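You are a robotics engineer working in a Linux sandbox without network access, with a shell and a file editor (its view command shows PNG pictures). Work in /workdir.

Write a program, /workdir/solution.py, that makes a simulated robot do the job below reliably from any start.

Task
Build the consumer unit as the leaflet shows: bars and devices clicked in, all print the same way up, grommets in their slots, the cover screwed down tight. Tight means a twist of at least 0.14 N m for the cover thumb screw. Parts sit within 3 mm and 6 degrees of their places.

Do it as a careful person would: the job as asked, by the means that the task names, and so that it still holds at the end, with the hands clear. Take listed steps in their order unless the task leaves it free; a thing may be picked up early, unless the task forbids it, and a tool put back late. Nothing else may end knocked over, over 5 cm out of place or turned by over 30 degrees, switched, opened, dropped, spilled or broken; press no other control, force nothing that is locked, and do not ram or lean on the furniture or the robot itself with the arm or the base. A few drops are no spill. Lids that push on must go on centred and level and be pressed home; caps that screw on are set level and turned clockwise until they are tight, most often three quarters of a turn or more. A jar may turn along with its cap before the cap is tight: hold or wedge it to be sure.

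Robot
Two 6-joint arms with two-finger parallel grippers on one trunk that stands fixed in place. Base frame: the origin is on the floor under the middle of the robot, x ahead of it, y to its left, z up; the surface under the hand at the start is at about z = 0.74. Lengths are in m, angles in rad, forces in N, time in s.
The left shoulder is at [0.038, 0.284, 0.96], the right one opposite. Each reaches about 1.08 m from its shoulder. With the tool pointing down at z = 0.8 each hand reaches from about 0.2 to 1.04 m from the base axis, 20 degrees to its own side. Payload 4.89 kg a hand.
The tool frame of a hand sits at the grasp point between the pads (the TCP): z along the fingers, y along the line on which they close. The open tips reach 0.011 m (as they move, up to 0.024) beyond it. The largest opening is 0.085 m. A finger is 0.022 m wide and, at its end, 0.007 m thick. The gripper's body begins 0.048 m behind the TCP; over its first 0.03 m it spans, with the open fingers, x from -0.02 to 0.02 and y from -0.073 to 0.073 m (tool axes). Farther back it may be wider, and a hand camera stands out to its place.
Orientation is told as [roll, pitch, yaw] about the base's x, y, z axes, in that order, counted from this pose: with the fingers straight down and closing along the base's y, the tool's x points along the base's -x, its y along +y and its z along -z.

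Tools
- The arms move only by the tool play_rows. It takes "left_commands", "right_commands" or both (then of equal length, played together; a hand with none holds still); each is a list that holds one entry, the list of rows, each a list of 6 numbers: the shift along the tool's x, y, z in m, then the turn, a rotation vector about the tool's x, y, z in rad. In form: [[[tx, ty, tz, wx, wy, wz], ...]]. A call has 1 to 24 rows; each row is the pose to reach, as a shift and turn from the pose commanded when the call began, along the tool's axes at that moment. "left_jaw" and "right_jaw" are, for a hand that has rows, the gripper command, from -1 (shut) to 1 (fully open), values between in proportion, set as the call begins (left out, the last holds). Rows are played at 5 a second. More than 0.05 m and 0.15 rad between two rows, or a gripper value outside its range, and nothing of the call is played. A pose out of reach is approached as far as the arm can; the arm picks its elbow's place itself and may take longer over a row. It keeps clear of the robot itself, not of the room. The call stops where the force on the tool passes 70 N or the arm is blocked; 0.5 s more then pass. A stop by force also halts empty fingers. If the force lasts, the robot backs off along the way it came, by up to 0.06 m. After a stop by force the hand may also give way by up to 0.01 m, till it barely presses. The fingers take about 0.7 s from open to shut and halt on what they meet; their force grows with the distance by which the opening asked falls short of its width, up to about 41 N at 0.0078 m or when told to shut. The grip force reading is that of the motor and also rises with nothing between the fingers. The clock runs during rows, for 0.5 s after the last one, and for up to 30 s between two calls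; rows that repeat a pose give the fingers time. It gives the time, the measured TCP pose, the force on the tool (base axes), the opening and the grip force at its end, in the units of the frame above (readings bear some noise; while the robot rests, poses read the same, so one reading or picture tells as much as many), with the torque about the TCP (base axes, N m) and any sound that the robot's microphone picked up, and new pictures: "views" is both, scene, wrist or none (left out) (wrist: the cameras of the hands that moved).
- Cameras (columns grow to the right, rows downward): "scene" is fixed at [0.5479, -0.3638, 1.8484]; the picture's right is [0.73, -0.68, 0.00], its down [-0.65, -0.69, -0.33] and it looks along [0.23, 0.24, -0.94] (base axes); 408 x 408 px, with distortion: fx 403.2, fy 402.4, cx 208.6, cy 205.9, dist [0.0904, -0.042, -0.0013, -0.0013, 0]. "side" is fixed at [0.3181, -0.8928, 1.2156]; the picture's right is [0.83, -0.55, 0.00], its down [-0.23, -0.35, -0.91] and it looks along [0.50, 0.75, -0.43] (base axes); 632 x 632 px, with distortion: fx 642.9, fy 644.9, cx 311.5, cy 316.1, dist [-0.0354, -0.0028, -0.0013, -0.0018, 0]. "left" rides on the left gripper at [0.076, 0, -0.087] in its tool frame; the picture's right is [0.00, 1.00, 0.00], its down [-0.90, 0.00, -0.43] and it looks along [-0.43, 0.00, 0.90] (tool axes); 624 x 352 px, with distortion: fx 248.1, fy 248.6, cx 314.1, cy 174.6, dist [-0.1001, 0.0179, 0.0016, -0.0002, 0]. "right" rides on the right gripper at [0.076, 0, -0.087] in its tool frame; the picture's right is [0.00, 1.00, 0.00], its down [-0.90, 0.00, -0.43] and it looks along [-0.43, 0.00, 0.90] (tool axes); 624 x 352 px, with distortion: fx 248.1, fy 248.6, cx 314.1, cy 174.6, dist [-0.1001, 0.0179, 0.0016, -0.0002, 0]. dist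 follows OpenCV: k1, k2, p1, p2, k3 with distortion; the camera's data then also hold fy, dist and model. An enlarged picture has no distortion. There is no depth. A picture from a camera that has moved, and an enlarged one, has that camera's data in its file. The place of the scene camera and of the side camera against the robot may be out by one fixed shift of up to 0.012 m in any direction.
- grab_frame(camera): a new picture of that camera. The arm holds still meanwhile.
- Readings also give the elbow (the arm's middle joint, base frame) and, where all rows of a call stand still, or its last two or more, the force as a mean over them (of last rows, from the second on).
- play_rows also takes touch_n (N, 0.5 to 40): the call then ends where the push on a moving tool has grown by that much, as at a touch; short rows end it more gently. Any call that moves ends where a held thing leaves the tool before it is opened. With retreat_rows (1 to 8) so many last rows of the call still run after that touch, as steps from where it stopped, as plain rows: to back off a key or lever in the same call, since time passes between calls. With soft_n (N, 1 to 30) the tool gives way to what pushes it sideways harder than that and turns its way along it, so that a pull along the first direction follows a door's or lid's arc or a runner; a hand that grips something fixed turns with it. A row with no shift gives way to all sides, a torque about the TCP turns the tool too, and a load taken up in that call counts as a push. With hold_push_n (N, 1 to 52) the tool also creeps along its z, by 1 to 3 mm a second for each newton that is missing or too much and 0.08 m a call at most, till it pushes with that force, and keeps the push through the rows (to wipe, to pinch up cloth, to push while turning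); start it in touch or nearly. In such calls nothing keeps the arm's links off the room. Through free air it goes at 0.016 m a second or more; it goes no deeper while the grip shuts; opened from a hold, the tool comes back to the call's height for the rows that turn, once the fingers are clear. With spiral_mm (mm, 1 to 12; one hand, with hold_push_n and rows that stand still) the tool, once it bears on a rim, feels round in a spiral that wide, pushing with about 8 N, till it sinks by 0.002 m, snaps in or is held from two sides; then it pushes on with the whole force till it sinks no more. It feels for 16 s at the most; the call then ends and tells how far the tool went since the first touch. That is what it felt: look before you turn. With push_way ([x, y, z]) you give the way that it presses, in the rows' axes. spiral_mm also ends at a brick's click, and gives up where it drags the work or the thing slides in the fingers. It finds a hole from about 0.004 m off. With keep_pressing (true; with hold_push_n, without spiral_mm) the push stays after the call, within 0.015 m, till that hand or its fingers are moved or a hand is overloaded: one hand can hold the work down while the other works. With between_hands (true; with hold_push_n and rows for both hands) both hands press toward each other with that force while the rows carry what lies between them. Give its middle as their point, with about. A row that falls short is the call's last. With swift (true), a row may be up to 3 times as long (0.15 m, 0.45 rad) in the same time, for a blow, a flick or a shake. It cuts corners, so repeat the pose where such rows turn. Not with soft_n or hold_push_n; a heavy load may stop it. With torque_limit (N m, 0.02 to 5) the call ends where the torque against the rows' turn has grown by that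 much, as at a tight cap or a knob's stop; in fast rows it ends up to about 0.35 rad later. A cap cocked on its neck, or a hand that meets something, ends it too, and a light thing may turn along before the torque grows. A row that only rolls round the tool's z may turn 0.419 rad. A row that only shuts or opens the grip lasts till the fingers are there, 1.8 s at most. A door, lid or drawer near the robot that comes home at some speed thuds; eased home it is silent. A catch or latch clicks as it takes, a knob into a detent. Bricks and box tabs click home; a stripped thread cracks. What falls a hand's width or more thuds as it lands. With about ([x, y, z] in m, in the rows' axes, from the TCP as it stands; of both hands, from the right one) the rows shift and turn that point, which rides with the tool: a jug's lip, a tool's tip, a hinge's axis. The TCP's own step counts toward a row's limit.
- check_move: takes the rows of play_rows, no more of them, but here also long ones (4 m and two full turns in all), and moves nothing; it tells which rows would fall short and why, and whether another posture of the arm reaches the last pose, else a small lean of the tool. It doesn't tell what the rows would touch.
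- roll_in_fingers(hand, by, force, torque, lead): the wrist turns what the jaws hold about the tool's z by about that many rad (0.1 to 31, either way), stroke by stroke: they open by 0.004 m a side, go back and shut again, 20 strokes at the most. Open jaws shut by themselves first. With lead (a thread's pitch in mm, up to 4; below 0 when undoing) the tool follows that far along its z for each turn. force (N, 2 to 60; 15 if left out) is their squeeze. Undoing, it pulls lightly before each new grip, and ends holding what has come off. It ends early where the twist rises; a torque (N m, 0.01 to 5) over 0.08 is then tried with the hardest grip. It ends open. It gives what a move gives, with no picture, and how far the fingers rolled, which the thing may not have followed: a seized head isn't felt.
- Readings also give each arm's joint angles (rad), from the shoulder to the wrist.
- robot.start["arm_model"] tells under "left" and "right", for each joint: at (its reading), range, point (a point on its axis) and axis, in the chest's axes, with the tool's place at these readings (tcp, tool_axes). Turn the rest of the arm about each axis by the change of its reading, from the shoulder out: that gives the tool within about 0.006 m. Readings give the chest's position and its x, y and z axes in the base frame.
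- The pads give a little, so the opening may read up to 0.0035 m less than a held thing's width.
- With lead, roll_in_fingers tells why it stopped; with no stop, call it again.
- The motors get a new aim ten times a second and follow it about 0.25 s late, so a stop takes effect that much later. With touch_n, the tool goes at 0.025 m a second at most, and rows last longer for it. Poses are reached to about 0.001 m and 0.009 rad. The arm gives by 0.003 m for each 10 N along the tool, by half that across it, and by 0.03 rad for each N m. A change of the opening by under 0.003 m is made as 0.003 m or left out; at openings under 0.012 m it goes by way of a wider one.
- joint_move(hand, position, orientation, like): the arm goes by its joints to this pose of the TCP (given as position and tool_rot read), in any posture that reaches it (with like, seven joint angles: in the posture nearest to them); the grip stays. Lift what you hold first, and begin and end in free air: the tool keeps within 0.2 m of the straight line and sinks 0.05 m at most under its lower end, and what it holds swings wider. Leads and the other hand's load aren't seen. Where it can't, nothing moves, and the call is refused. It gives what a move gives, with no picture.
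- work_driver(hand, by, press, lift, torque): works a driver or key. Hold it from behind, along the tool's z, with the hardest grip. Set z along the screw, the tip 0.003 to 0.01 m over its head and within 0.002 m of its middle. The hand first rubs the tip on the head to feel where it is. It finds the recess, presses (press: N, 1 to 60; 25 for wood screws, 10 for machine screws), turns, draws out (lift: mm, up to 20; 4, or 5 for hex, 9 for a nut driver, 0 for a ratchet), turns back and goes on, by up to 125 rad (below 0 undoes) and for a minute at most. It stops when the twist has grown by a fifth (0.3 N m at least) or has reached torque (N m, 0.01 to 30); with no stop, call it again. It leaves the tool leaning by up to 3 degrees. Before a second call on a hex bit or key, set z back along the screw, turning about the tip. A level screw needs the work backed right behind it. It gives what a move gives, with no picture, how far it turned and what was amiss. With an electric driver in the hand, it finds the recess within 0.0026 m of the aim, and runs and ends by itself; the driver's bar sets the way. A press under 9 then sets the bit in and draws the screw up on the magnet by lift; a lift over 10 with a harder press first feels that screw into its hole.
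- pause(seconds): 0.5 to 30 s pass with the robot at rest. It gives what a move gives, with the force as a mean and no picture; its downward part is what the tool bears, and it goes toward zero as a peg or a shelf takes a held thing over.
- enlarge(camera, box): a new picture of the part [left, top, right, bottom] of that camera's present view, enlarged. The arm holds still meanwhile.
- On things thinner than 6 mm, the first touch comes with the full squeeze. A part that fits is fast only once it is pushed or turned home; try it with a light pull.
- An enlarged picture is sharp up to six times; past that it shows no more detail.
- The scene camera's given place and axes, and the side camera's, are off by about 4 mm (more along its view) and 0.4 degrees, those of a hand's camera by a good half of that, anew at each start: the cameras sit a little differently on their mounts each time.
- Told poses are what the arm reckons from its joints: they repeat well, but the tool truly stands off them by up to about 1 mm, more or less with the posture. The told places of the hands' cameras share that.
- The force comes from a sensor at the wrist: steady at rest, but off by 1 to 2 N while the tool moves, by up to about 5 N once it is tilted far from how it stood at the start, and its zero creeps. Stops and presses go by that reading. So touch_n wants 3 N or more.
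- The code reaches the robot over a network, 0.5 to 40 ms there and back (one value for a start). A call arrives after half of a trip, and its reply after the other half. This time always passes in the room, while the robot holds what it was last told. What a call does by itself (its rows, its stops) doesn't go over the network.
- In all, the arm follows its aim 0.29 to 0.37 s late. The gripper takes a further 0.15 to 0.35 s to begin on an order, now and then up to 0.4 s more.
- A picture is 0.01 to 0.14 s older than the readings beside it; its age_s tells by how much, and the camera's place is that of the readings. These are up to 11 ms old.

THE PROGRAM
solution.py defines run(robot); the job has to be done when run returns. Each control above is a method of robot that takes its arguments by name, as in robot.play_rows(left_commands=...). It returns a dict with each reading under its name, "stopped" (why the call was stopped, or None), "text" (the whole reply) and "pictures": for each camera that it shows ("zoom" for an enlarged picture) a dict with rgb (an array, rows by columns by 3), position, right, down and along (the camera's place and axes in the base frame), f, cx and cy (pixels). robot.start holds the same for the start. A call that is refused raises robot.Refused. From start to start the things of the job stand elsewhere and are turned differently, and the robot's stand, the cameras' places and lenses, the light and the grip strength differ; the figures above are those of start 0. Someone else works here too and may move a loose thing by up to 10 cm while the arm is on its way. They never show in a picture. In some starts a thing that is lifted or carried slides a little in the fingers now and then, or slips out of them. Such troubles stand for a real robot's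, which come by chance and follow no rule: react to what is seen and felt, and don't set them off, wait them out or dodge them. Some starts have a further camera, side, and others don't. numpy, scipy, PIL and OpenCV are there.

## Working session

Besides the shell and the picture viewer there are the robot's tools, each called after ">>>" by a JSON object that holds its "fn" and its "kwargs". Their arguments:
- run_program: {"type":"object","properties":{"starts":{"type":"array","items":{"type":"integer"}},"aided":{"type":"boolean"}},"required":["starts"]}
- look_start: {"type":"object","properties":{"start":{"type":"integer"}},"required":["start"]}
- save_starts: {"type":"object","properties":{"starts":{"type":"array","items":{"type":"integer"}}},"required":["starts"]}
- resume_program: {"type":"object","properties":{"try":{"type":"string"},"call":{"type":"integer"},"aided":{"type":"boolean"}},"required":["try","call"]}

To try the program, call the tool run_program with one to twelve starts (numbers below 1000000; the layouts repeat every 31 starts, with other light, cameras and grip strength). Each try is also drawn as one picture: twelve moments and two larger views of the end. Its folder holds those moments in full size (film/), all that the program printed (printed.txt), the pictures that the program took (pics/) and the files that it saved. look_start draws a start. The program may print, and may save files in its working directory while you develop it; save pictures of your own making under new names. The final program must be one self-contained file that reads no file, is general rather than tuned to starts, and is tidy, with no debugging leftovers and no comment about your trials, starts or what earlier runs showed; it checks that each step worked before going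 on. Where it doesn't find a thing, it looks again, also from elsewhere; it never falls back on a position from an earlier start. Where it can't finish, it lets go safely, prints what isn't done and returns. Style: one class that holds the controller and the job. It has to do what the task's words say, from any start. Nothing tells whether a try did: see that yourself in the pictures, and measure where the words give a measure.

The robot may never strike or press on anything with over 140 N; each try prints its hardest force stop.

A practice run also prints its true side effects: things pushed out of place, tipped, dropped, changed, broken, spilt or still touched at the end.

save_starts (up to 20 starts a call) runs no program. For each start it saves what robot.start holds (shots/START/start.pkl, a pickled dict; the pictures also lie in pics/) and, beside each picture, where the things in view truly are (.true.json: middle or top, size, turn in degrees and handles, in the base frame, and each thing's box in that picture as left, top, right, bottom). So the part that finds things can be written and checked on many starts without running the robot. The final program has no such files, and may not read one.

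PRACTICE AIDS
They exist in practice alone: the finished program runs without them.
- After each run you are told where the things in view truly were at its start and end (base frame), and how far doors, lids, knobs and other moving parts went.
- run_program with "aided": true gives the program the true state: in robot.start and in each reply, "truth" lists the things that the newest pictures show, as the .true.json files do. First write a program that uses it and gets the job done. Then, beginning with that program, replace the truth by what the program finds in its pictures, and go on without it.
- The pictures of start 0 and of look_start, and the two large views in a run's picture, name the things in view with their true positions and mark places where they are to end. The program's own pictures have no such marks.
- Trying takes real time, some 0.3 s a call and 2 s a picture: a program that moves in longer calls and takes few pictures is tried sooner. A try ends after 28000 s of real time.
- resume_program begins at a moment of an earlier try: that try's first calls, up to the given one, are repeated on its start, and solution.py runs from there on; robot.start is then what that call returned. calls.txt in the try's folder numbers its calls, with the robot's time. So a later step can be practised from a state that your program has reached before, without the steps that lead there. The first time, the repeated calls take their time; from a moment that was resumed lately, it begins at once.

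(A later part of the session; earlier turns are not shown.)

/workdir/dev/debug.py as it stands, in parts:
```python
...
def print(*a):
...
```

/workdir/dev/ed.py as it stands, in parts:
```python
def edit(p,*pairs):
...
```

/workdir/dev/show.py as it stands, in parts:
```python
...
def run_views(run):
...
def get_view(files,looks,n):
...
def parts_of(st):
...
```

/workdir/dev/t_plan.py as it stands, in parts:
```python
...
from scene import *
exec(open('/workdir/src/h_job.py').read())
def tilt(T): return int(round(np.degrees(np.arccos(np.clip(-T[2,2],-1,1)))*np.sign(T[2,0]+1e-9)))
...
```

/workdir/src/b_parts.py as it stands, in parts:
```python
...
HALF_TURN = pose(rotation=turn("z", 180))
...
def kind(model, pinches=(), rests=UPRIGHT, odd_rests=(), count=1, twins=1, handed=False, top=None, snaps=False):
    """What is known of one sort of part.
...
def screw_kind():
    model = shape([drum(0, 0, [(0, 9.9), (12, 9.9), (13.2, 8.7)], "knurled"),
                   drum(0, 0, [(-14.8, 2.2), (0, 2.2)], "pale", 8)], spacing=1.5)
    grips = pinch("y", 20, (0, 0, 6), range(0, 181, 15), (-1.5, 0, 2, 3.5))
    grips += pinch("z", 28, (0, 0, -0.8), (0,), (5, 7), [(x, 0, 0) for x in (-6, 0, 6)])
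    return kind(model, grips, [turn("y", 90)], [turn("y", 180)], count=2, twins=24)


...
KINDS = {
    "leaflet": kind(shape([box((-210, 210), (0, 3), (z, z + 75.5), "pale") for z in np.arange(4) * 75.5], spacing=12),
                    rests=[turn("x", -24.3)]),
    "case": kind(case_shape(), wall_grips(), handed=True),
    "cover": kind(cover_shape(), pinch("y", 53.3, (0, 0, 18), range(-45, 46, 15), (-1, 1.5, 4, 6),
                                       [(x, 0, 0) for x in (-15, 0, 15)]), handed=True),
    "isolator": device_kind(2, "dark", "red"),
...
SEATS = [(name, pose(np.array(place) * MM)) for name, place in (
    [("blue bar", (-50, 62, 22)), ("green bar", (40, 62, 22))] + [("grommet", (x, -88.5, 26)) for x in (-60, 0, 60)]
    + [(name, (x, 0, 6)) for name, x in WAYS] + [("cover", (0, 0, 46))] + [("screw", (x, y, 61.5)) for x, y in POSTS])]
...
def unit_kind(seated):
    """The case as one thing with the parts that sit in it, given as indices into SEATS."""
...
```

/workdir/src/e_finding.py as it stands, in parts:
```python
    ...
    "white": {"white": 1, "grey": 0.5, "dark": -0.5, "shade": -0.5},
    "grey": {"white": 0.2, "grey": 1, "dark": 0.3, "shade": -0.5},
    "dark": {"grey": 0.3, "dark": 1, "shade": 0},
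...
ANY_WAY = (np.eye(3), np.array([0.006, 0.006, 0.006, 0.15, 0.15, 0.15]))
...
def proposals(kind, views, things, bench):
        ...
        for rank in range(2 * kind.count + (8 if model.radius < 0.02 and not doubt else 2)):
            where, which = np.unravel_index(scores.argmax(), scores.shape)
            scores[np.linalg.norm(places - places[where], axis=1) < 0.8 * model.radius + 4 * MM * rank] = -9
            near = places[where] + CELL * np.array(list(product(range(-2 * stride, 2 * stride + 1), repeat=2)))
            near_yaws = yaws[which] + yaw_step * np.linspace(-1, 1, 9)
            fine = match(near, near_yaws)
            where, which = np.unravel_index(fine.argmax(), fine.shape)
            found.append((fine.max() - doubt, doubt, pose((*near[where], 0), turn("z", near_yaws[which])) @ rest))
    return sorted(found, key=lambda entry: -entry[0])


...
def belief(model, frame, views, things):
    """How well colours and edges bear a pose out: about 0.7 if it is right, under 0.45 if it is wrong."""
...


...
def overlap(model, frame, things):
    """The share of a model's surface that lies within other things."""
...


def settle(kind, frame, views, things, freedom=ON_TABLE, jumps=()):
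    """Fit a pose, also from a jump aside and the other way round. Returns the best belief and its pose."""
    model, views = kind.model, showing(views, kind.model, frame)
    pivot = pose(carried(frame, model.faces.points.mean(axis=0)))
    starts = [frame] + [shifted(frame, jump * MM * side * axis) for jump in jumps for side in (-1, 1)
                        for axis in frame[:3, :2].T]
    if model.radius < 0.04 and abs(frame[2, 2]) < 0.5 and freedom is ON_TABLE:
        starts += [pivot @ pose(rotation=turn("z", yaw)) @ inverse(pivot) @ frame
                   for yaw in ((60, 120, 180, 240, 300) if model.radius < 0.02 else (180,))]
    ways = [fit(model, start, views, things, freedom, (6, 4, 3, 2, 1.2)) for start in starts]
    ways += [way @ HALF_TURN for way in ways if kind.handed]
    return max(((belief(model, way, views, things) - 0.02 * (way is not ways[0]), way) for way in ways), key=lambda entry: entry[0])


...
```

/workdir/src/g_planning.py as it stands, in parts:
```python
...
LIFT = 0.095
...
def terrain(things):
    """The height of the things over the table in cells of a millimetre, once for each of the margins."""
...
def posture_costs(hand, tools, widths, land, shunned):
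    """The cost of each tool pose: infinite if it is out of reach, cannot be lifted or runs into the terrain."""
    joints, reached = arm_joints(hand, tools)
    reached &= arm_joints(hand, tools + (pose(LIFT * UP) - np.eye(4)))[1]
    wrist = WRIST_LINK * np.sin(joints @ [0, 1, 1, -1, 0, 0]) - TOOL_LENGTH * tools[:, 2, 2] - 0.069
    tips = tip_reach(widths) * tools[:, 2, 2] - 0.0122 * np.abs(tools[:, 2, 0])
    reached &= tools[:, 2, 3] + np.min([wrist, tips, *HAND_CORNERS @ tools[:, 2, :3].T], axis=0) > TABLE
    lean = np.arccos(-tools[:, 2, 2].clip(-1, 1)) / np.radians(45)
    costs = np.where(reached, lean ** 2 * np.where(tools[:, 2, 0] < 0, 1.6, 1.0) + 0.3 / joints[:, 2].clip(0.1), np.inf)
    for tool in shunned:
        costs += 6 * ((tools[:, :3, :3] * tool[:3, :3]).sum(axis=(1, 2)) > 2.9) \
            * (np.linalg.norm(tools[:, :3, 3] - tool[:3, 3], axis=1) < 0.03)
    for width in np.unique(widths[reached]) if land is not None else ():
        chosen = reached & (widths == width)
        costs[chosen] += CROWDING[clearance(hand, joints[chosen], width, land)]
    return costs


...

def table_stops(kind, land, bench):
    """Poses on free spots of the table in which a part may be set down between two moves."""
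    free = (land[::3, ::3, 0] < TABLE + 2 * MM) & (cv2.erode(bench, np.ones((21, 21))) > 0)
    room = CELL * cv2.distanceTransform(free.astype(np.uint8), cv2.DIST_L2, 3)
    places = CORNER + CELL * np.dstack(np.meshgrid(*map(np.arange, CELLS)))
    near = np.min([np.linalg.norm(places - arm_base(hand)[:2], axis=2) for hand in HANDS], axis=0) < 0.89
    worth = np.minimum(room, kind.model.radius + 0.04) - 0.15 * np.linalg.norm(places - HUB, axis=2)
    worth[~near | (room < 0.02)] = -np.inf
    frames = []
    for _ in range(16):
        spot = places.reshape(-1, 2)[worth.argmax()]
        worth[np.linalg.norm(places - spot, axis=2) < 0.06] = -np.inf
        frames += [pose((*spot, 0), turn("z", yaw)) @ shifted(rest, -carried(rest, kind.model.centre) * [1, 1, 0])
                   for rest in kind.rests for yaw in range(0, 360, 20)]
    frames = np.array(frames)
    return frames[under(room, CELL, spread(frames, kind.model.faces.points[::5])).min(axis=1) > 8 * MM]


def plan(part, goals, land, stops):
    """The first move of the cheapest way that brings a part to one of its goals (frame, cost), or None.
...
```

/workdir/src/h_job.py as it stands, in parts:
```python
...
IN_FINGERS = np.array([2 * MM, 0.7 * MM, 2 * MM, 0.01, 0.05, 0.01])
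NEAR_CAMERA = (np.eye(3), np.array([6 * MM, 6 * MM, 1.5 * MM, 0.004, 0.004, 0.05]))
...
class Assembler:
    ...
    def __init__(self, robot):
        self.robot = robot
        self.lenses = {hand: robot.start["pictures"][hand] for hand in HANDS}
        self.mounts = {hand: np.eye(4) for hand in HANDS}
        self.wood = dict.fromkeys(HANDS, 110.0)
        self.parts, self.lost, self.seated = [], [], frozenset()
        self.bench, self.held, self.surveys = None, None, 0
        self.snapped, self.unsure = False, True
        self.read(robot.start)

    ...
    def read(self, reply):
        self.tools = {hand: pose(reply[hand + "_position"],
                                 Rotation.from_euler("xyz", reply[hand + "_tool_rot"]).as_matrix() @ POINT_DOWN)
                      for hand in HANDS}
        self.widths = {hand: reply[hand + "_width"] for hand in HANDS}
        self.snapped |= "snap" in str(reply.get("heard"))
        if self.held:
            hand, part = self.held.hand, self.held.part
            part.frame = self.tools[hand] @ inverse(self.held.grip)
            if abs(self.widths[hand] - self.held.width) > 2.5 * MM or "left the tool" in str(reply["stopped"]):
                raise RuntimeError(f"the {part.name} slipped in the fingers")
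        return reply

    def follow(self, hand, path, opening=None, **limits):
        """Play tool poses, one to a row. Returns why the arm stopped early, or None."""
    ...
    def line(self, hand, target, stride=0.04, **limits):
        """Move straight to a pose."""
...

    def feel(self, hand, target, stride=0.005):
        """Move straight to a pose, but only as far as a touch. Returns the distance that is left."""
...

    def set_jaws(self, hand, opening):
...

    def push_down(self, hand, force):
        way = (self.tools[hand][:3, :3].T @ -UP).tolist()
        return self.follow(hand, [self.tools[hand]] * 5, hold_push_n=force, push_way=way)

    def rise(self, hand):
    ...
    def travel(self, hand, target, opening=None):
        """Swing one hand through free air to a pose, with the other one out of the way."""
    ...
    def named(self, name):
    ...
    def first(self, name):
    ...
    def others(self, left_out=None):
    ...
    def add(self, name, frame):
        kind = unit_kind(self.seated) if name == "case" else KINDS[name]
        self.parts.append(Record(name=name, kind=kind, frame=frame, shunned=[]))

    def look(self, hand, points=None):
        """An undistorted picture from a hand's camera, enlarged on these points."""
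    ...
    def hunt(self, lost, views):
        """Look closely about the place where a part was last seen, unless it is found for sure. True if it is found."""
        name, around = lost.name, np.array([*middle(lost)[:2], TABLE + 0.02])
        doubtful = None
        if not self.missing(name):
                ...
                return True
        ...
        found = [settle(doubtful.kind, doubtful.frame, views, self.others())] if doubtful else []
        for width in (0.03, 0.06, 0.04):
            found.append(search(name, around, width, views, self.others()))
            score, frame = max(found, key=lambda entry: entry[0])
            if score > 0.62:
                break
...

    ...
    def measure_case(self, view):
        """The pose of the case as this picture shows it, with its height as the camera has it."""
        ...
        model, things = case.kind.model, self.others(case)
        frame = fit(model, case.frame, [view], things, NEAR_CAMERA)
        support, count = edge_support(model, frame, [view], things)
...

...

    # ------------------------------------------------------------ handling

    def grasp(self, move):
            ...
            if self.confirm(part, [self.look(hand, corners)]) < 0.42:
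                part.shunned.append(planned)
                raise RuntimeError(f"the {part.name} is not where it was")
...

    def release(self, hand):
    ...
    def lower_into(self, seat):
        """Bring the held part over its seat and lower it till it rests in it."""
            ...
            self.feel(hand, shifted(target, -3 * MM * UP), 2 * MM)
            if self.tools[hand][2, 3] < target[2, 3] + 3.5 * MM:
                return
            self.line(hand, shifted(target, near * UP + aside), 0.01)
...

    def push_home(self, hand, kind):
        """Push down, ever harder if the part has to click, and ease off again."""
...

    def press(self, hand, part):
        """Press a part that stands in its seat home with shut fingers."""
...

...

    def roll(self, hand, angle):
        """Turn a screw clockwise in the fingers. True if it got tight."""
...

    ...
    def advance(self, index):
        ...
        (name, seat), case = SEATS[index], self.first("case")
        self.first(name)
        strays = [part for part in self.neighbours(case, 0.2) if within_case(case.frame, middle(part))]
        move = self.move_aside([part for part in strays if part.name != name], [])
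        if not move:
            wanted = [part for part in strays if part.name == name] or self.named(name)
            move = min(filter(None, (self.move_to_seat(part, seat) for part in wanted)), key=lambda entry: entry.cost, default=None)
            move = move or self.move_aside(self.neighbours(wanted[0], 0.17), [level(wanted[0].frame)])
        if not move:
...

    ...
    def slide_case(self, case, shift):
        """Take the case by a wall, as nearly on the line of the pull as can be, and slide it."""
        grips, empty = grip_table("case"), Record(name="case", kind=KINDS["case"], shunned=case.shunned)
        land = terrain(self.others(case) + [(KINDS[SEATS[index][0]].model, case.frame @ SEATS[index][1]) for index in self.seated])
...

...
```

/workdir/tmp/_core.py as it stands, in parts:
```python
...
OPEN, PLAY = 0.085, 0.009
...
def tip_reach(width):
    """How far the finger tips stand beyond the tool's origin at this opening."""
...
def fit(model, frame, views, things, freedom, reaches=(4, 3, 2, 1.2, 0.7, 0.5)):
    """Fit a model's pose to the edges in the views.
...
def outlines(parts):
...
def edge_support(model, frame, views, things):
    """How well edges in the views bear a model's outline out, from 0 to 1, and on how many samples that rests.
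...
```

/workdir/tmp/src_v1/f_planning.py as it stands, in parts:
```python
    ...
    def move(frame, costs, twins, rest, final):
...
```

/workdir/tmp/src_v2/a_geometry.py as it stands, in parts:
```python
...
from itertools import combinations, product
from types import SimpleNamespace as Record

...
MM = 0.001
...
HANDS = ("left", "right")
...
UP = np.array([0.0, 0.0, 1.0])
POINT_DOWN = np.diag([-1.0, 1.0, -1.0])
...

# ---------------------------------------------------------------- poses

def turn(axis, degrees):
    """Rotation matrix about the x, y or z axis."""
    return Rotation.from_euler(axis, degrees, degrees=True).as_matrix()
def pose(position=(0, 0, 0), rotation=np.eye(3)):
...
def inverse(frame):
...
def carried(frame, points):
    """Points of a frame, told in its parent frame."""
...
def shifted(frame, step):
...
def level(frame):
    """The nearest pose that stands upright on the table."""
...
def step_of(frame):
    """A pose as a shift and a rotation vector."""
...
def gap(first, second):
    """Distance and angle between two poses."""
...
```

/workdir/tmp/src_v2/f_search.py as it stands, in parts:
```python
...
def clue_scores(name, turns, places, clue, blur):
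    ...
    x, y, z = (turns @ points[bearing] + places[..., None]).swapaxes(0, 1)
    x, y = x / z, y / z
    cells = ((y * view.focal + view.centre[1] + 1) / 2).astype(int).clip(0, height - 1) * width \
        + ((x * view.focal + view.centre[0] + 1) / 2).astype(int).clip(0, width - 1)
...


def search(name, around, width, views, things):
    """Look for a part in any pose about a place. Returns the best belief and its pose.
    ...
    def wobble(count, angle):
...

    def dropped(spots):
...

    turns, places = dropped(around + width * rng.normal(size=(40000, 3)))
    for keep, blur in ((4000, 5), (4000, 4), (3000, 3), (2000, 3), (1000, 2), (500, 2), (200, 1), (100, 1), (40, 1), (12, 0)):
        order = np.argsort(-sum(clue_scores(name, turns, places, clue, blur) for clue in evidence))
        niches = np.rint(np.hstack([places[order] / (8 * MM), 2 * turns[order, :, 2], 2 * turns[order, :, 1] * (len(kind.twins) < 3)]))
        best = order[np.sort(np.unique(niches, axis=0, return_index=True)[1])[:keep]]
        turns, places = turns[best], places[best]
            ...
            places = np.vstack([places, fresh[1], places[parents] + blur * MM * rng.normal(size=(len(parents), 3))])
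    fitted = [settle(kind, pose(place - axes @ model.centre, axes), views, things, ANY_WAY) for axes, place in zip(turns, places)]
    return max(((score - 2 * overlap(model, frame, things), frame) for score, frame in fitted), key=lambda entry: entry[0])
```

View /workdir/tmp/v.png

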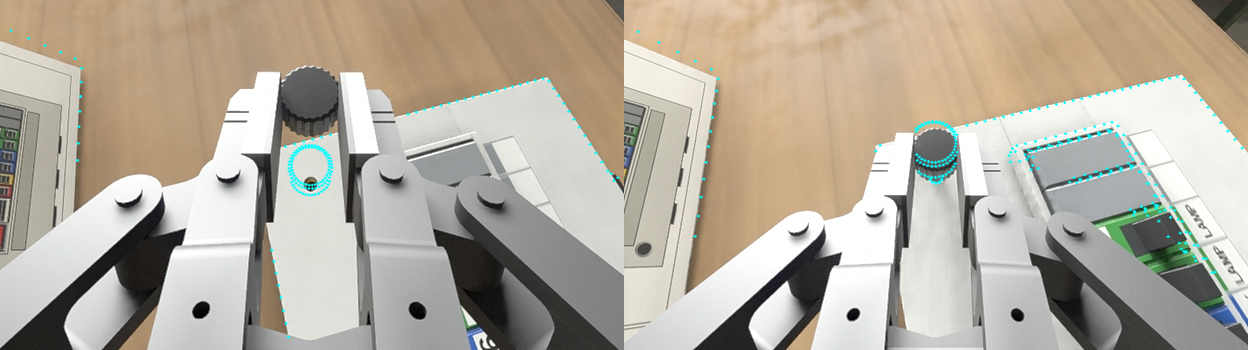

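```bash
cd /workdir; python3 - <<'EOF'
import sys; sys.path.insert(0,'dev')
from ed import edit
edit('src/b_parts.py',
('[(x, 0, 0) for x in (-15, 0, 15)]), handed=True)','[(x, 0, 0) for x in (-15, 0, 15)]), handed=True, top=(0, -25, 23))'),
('count=2, twins=24)','count=2, twins=24, top=(0, 0, 13.2))'))
edit('src/e_finding.py',('"grey": {"white": 0.2,','"grey": {"white": 0.5,'))
edit('src/f_search.py',("    x, y = x / z, y / z\n","    x, y = x / z.clip(0.01), y / z.clip(0.01)\n"),
("""        niches = np.rint(np.hstack([places[order] / (8 * MM), 2 * turns[order, :, 2], 2 * turns[order, :, 1] * (len(kind.twins) < 3)]))
""","""        axes = np.hstack([turns[order, :, 2], turns[order, :, 1] * (len(kind.twins) < 3)])
        niches = np.rint(np.hstack([places[order] / (8 * MM), 2 * axes]))
"""),
(("    fitted = [settle(kind",None),'''    fitted = [rated(axes, place) for axes, place in zip(turns, places)]
    for varied in wobble(24, 0.2):
        frame = max(fitted, key=score_of)[1]
        fitted.append(rated(varied @ frame[:3, :3], carried(frame, model.centre) + 2 * MM * rng.normal(size=3)))
    return max(fitted, key=score_of)
'''),
("    turns, places = dropped(around","""    def rated(axes, place):
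        score, frame = settle(kind, pose(place - axes @ model.centre, axes), views, things, ANY_WAY)
        return score - 2 * overlap(model, frame, things), frame

    turns, places = dropped(around"""))
edit('src/a_geometry.py',("from types import","from operator import itemgetter\nfrom types import"),('\n\n\n# ---------------------------------------------------------------- poses','\nscore_of = itemgetter(0)\n\n\n# ---------------------------------------------------------------- poses'))
edit('src/e_finding.py',("key=lambda entry: entry[0]","key=score_of"),("key=lambda entry: -entry[0]","key=score_of, reverse=True"))
edit('src/g_planning.py',("lean ** 2 * np.where(tools[:, 2, 0] < 0, 1.6, 1.0) +","lean ** 2 + 2 * lean ** 4 * (tools[:, 2, 0] < 0) +"),
("def table_stops(",'''def poke(part, land):
    """The hand and the tool pose with which shut fingers best press on the top of a part."""
    top, tools = carried(part.frame, np.array(part.kind.top) * MM), []
    for yaw, lean in product(range(0, 360, 45), (0, 15, 30, 45)):
        axes = level(part.frame)[:3, :3] @ turn("z", yaw) @ POINT_DOWN @ turn("y", lean)
        tools.append(pose(top - axes @ [-0.011 * np.sign(lean), 0, tip_reach(0.0)], axes))
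    above = np.array([shifted(tool, 6 * MM * UP) for tool in tools])
    costs = np.array([posture_costs(hand, above, np.zeros(len(tools)), land, []) for hand in HANDS])
    if costs.min() == np.inf:
        raise RuntimeError(f"the top of the {part.name} cannot be reached")
    h, t = np.unravel_index(costs.argmin(), costs.shape)
    return HANDS[h], tools[t]


def table_stops('''))
edit('src/h_job.py',
("self.parts, self.lost, self.seated = [], [], frozenset()","self.parts, self.lost, self.shunned, self.seated = [], [], [], frozenset()"),
("self.snapped, self.unsure = False, True","self.snapped, self.rechecked, self.unsure = False, False, True"),
('''        self.snapped |= "snap" in str(reply.get("heard"))
''','''        heard = str(reply.get("heard"))
        self.snapped = "snap" in heard or self.snapped and "pop" not in heard
'''),
("frame=frame, shunned=[]))","frame=frame, shunned=self.shunned))"),
("part.shunned.append(","self.shunned.append("),("shunned=case.shunned","shunned=self.shunned"),
('''    def push_down(self, hand, force):
        way = (self.tools[hand][:3, :3].T @ -UP).tolist()
        return self.follow(hand, [self.tools[hand]] * 5, hold_push_n=force, push_way=way)
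''','''    def push_down(self, hand, force, **limits):
        way = (self.tools[hand][:3, :3].T @ -UP).tolist()
        return self.follow(hand, [self.tools[hand]] * 5, hold_push_n=force, push_way=way, **limits)
'''),
('''        for width in (0.03, 0.06, 0.04):
            found.append(search(name, around, width, views, self.others()))
            score, frame = max(found, key=lambda entry: entry[0])
''','''        for width in (0.04, 0.08, 0.14):
            found.append(search(name, around, width, views, self.others()))
            score, frame = max(found, key=score_of)
'''),
(('''        frame = fit(model, case.frame, [view], things, NEAR_CAMERA)''','''    # ------------------------------------------------------------ handling'''),'''        fitted = []
        for jump in ((0, 0), (7, 0), (-7, 0), (0, 7), (0, -7)):
            frame = fit(model, shifted(case.frame, case.frame[:3, :2] @ jump * MM), [view], things, NEAR_CAMERA)
            support, count = edge_support(model, frame, [view], things)
            fitted.append((support if count > 30 else 0.6, frame))
            if fitted[0][0] >= 0.6:
                break
        support, frame = max(fitted, key=score_of)
        if support < 0.5:
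            raise RuntimeError("the case is not where it was")
        case.frame = level(frame)
        return frame

    def measure_held(self, view):
        """Fit how the part sits in the fingers; it may have slid down, or prove to be the other way round."""
        part, tool = self.held.part, self.tools[self.held.hand]
        model, things = part.kind.model, self.others(part)
        frames = [fit(model, shifted(part.frame, -slide * UP), [view], things, (tool[:3, :3], IN_FINGERS))
                  for slide in (0, 5 * MM)]
        frames += [frame @ HALF_TURN for frame in frames if part.kind.handed]
        best = np.argmax([belief(model, frame, [view], things) - 0.04 * index for index, frame in enumerate(frames)])
        part.frame, self.held.grip = frames[best], inverse(frames[best]) @ tool
        if best > 1:
            raise RuntimeError(f"the {part.name} is the other way round")

'''),
('''            if self.tools[hand][2, 3] < target[2, 3] + 3.5 * MM:
''','''            if part.name == "screw" and self.tools[hand][2, 3] > target[2, 3] + 3.5 * MM:
                self.push_down(hand, 6, spiral_mm=3)
            if self.tools[hand][2, 3] < target[2, 3] + 3.5 * MM:
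'''),
(('    def press(self','    def roll(self'),'''    def press(self, part):
        """Press a part that stands in its seat home with shut fingers. Returns the hand that did it."""
        hand, target = poke(part, terrain(self.others(part)))
        self.travel(hand, shifted(target, LIFT * UP), 0.0)
        self.line(hand, shifted(target, 0.025 * UP), 0.02)
        self.feel(hand, shifted(target, -0.02 * UP), 3 * MM)
        self.push_home(hand, part.kind)
        self.line(hand, shifted(target, LIFT * UP), 0.015)
        self.set_jaws(hand, OPEN)
        return hand

    def misfit(self, hand, part, seat):
        """How far, and by what angle, a part stands off its seat in the case."""
        case, model = self.first("case"), part.kind.model
        view = self.look(hand, carried(part.frame, model.corners + np.sign(model.corners - model.centre) * [0.03, 0.03, 0]))
        place = self.measure_case(view) @ seat
        score, frame = max((settle(part.kind, start, [view], self.others(part), ANY_WAY) for start in (part.frame, place)),
                           key=score_of)
        if score < 0.35:
            raise RuntimeError(f"the {part.name} is not seen in its seat")
        part.frame = case.frame @ seat @ inverse(place) @ frame
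        return gap(place @ pose(model.centre), frame @ pose(model.centre))

    def seat_near(self, part, index):
        """The seat, turned to the twin that is nearest to the part's pose; None if the part does not stand in it."""
        local, centre = inverse(self.first("case").frame) @ part.frame, part.kind.model.centre
        seat = min(SEATS[index][1] @ part.kind.twins, key=lambda twin: gap(twin, local)[1])
        offset = np.abs(carried(local, centre) - carried(seat, centre))
        return seat if gap(seat, local)[1] < 0.3 and (offset < np.array([6, 6, 16]) * MM).all() else None

    def mark_seated(self, part, index):
        self.seated |= {index}
        self.parts = [other for other in self.parts if other is not part]
        self.first("case").kind = unit_kind(self.seated)
        self.snapped = self.rechecked = False
        self.shunned.clear()

    def check_seat(self, hand, part, index, seat):
        """See that a part is home in its seat, and press it home if it is not."""
        for attempt in range(3):
            distance, angle = self.misfit(hand, part, seat)
            slack = 3 if part.name == "screw" else 2 if self.snapped else 0 if part.kind.snaps else 1
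            if distance < 2.5 * MM * slack and angle < 0.08 * slack:
                return self.mark_seated(part, index)
            if attempt == 2 or self.seat_near(part, index) is None:
                raise RuntimeError(f"the {part.name} is not home in its seat")
            hand = self.press(part)

    def seat_part(self, move, index):
        """Put the held part into its seat in the case."""
        self.snapped = self.rechecked = False
        self.lower_into(inverse(self.first("case").frame) @ move.goal @ move.twin)
        if not move.short:
            self.push_home(move.hand, move.part.kind)
        self.release(move.hand)
        self.check_seat(move.hand, move.part, index, SEATS[index][1] @ move.twin)

'''),
('''        self.first(name)
        strays''','''        self.first(name)
        for part in self.named(name):
            if self.seat_near(part, index) is not None and not self.rechecked:
                self.rechecked = True
                self.check_seat(self.press(part), part, index, self.seat_near(part, index))
                return True
        strays'''))
EOF
cat > tmp/t.py <<'EOF'
import sys,time; sys.path.insert(0,'/workdir/dev')
from show import *
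files,looks=run_views('017_start3'); K=KINDS['blank']; m=K.model
V=[get_view(files,looks,n) for n in range(180,184)]; P=parts_of(looks[184]); th=outlines(P)
for w in (.04,.08,.14,.04,.08):
    t=time.time(); b,G=search('blank',np.array([.784,-.1,.76]),w,V,th); print(round(b,2),step_of(G),round(time.time()-t))
p=Record(name='blank',kind=K,frame=G,shunned=[]); land=terrain(th); bench=pickle.load(open('/workdir/runs/017_start3/bench.pkl','rb'))[0]
case=[q for q in P if q.name=='case'][0]
mv=plan(p,[(case.frame@SEATS[14][1],0)],land,lambda:table_stops(K,land,bench)); print(mv and (mv.hand,mv.width,mv.cost,mv.final))
for run in ('017_start13','017_start6','017_start2'):
  files,looks=run_views(run); c=[F for n,F in looks[20]['parts'] if n=='case'][0]; o=[]
  for i,(n,s) in enumerate(SEATS):
    p=Record(name=n,kind=KINDS[n],frame=c@s); th=[(unit_kind(frozenset(range(i))).model,c)]+[(KINDS[k].model,F) for k,F in looks[20]['parts'] if k=='leaflet']
    try: h,T=poke(p,terrain(th)); o.append(f'{h[0]}{np.degrees(np.arccos(-T[2,2]))*np.sign(T[2,0]):.0f}')
    except RuntimeError: o.append('X')
  print(run,*o)
EOF
python3 tmp/t.py
```

```text
0.64 [ 0.8131 -0.0053  0.7429 -0.3707  0.393   1.4694] 5
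0.65 [ 0.8132 -0.0051  0.7427 -0.3944 -0.373  -1.6044] 5
0.64 [ 0.8131 -0.0054  0.7429 -0.3713  0.3948  1.4704] 4
0.64 [ 0.8131 -0.0053  0.7429 -0.3706  0.3933  1.4694] 4
0.51 [ 0.8129 -0.0031  0.7426 -0.1283  0.1825  1.5083] 5
('left', np.float64(0.045), np.float64(1.4683664885551497), True)
017_start13 r0 l0 r15 l30 l30 r0 r15 r15 r15 l0 l0 l0 l0 l15 l0 r15 r15 l0
017_start6 l30 l30 l0 l0 l0 l15 l15 l15 l15 l15 l15 l15 l15 l15 l15 r45 l0 l30
017_start2 l30 l30 l0 l0 l0 l15 l15 l15 l15 l15 l15 l15 l15 l15 l15 r45 l0 r30
```

```bash
cd /workdir; ls; wc -l src/*.py dev/*.py; cat dev/debug.py
```

```text
dev
pics
runs
shots
show_true.py
solution.py
src
start0
tmp
   202 src/a_geometry.py
   159 src/b_parts.py
    83 src/c_arm.py
   153 src/d_vision.py
   207 src/e_finding.py
   108 src/f_search.py
   210 src/g_planning.py
   563 src/h_job.py
    17 dev/build.py
    22 dev/data.py
   111 dev/debug.py
    77 dev/dims.py
     8 dev/dims2.py
    43 dev/dims3.py
     8 dev/ed.py
    24 dev/exp.py
     8 dev/exp2.py
    46 dev/exp_base.py
    29 dev/exp_screw.py
    24 dev/kin0.py
     6 dev/lab.py
    48 dev/lib0.py
    36 dev/lib1.py
     7 dev/lib2.py
    13 dev/mont.py
    17 dev/rect.py
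    24 dev/scene.py
    18 dev/show.py
    26 dev/stat.py
    25 dev/t_belief.py
    20 dev/t_find.py
    11 dev/t_held.py
    15 dev/t_held2.py
    33 dev/t_plan.py
    16 dev/t_rect.py
    12 dev/t_search.py
    12 dev/t_top.py
    24 dev/vis.py
  2465 total


# ================================================================ DEV ONLY
import pickle, time, copy, traceback, builtins
_T0=time.time(); _LOG=open('log.txt','w'); _A=[None]; _LOOKS=[]; _N=[0,0]; _R=[{}]; _HOOK=[None]
def _log(*a):
    _LOG.write(f"{_N[0]:4d} {_R[0].get('time_s',0):6.0f} "+' '.join(str(x) for x in a)+'\n'); _LOG.flush()
def _mm(v): return '['+' '.join(f'{x:.1f}' for x in np.asarray(v)*1000)+']'
def _st(T): s=step_of(T); return _mm(s[:3])+'['+' '.join(f'{x:.1f}' for x in np.degrees(s[3:]))+']'
def _tilt(T): return int(round(np.degrees(np.arccos(np.clip(-T[2,2],-1,1)))*np.sign(T[2,0]+1e-9)))
def _r(x): return round(float(x),2)
def print(*a):
    _log('PRINT',*a); _N[1]+=1
    if _N[1]<9 or 'Not done' in a[0]: builtins.print(_N[0],str(a[0]).replace('Looking again: ','')[:80])
def _state(a): return dict(parts=[(p.name,p.frame) for p in a.parts],lost=[(p.name,p.frame) for p in a.lost],seated=sorted(a.seated),mounts=dict(a.mounts),wood=dict(a.wood),surveys=a.surveys,
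    held=a.held and (a.held.part.name,a.held.hand,a.held.grip,a.held.width),tools=dict(a.tools),widths=dict(a.widths),call=_N[0])
class _Robot:
    def __init__(s,r): s._r=r; s.start=r.start; s.Refused=r.Refused
    def __getattr__(s,n):
        f=getattr(s._r,n)
        def g(**k):
            if _HOOK[0]: _HOOK[0](n,k)
            r=f(**k); _N[0]+=1
            if 'time_s' in r: _R[0]=r
            if r.get('truth'): _A[0]=r['truth']
            if r.get('heard') or (r.get('stopped') and 'as much as was asked' not in r['stopped']): _log('  !',n,r.get('heard') or '',(r.get('stopped') or '')[:160])
            return r
        return g
def _wrap(name):
    def deco(w):
        f=getattr(Assembler,name); setattr(Assembler,name,lambda s,*a,**k: w(f,s,*a,**k))
    return deco
@_wrap('look')
def _(f,s,hand,points=None):
    v=f(s,hand,points); v.n=len(_LOOKS); _LOOKS.append(dict(_state(s),hand=hand,truth=_A[0])); pickle.dump(_LOOKS[-1],_LF); _LF.flush(); return v
_LF=open('looks.pkl','wb'); _SF=open('states.pkl','wb')
@_wrap('survey')
def _(f,s):
    t=time.time(); n=len(_LOOKS); f(s); _log('survey',f'#{n}',round(time.time()-t),'s; missing',[n for n in KINDS if s.missing(n)],'case',[_st(c.frame) for c in s.named('case')],*([_st(m) for m in s.mounts.values()] if s.surveys==1 else []))
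    pickle.dump((s.bench,{h:{k:v for k,v in l.items() if k in('f','cx','cy')} for h,l in s.lenses.items()}),open('bench.pkl','wb'))
@_wrap('hunt')
def _(f,s,lost,views):
    t=time.time(); n=len(_LOOKS); r=f(s,lost,views); _log(' hunt',f'#{n}..{len(_LOOKS)}',lost.name,'last',_mm(middle(lost)),r,round(time.time()-t),'s',[_st(p.frame) for p in s.named(lost.name)]); return r
_search=search
def search(name,around,width,views,things):
    t=time.time(); r=_search(name,around,width,views,things); _log('  search',name,width,_r(r[0]),_st(r[1]),round(time.time()-t),'s'); return r
for _name in ('advance','tighten','draw_case_near'):
    @_wrap(_name)
    def _(f,s,index,_name=_name):
        pickle.dump(_state(s),_SF); _SF.flush(); _log('==',_name if _name!='advance' else '',index,SEATS[index][0],'real',round(time.time()-_T0)); return f(s,index)
@_wrap('grasp')
def _(f,s,m):
    end=getattr(m,'goal',m.start)@getattr(m,'twin',np.eye(4))@m.grip
    _log('move',m.part.name,m.hand,'w',round(m.width*1000),'tilt',_tilt(m.start@m.grip),'>',_tilt(end),'cost',round(getattr(m,'cost',0),1),'final' if getattr(m,'final',0) else '','from',_mm(m.start[:3,3]),'tip',_mm(carried(m.grip,[0,0,tip_reach(m.width)])))
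    r=f(s,m); _log(' grasp',r,'w',s.widths[m.hand],'F',_R[0][m.hand+'_wrist_force']); return r
@_wrap('confirm')
def _(f,s,p,views):
    old=p.frame; r=f(s,p,views); d,a=gap(old,p.frame)
    if len(views)==1 or r<0.6: _log(' confirm',f'#{views[0].n}',p.name,_r(r),_st(inverse(old)@p.frame) if d>1.5*MM or a>0.03 else '')
    return r
@_wrap('measure_held')
def _(f,s,v):
    old=s.held.grip; p=s.held.part; c=pose(p.kind.model.centre)
    try: f(s,v)
    finally: _log(' held',f'#{v.n}',*[_r(belief(p.kind.model,F,[v],s.others(p))) for F in [p.frame]+[p.frame@HALF_TURN]*p.kind.handed],_st(inverse(c)@old@inverse(s.held.grip)@c))
@_wrap('measure_case')
def _(f,s,v):
    h=s.first('case'); old=h.frame
    try: F=f(s,v)
    except RuntimeError: F=fit(h.kind.model,old,[v],s.others(h),NEAR_CAMERA); raise
    finally: a,n=edge_support(h.kind.model,F,[v],s.others(h)); _log(' case',f'#{v.n}',_r(a),int(n),_st(inverse(old)@F))
    return F
@_wrap('feel')
def _(f,s,hand,T,stride=0.005):
    n=_N[0]; r=f(s,hand,T,stride)
    if r>1.5*MM or _N[0]-n>2: _log(' feel calls',_N[0]-n,'off',_mm(s.tools[hand][:3,3]-T[:3,3]),'F',_R[0][hand+'_wrist_force'])
    return r
@_wrap('push_down')
def _(f,s,hand,F):
    a=s.tools[hand]; r=f(s,hand,F)
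    if F>2: _log(' push',F,_mm(s.tools[hand][:3,3]-a[:3,3]),'F',_R[0][hand+'_wrist_force'],'w',s.widths[hand])
    return r
@_wrap('misfit')
def _(f,s,hand,p,seat):
    r=f(s,hand,p,seat); c=pose(p.kind.model.centre); _log(' misfit',_st(inverse(s.named('case')[0].frame@seat@c)@p.frame@c),'snapped',s.snapped); return r
@_wrap('roll')
def _(f,s,hand,angle):
    z=s.tools[hand][2,3]; r=f(s,hand,angle); _log(' roll',round(angle,1),r,'z',_mm([z-TABLE,s.tools[hand][2,3]-TABLE]),'w',s.widths[hand],_R[0]['text'].split('\n')[-1][:200]); return r
@_wrap('recover')
def _(f,s):
    if s.held: _log('recover',s.held.part.name,'w',s.widths[s.held.hand],'at',_mm(middle(s.held.part)))
    f(s)
def _restore(a,st,bench):
    if 'seated' not in st: st=dict(st,lost=[],seated=[i for n,F,i in st['parts'] if i is not None],parts=[(n,F) for n,F,i in st['parts'] if i is None])
    a.seated=frozenset(st['seated'])
    for n,F in st['parts']: a.add(n,F)
    a.lost=[Record(name=n,kind=KINDS[n],frame=F,shunned=[]) for n,F in st['lost']]
    a.mounts.update(st['mounts']); a.wood=st['wood']; a.surveys=st['surveys']; a.bench=bench; a.unsure=False
def run(robot):
    r=_Robot(robot); _R[0]=robot.start
    if _RESUME:
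        import base64,zlib
        st,bench,lenses=pickle.loads(zlib.decompress(base64.b64decode(_RESUME)))
        r.start=dict(robot.start,pictures={h:dict(l,rgb=np.zeros((352,624,3))) for h,l in lenses.items()}); _N[0]=st['call']
    a=Assembler(r)
    if _RESUME: _restore(a,st,bench)
    try: _EXP(a) if _EXP else a.build()
    except SystemExit: pass
    except Exception: _log(traceback.format_exc()); builtins.print(traceback.format_exc()[-600:])
    builtins.print('seated',len(a.seated),'troubles',_N[1],'real',round(time.time()-_T0))
_EXP=None
```

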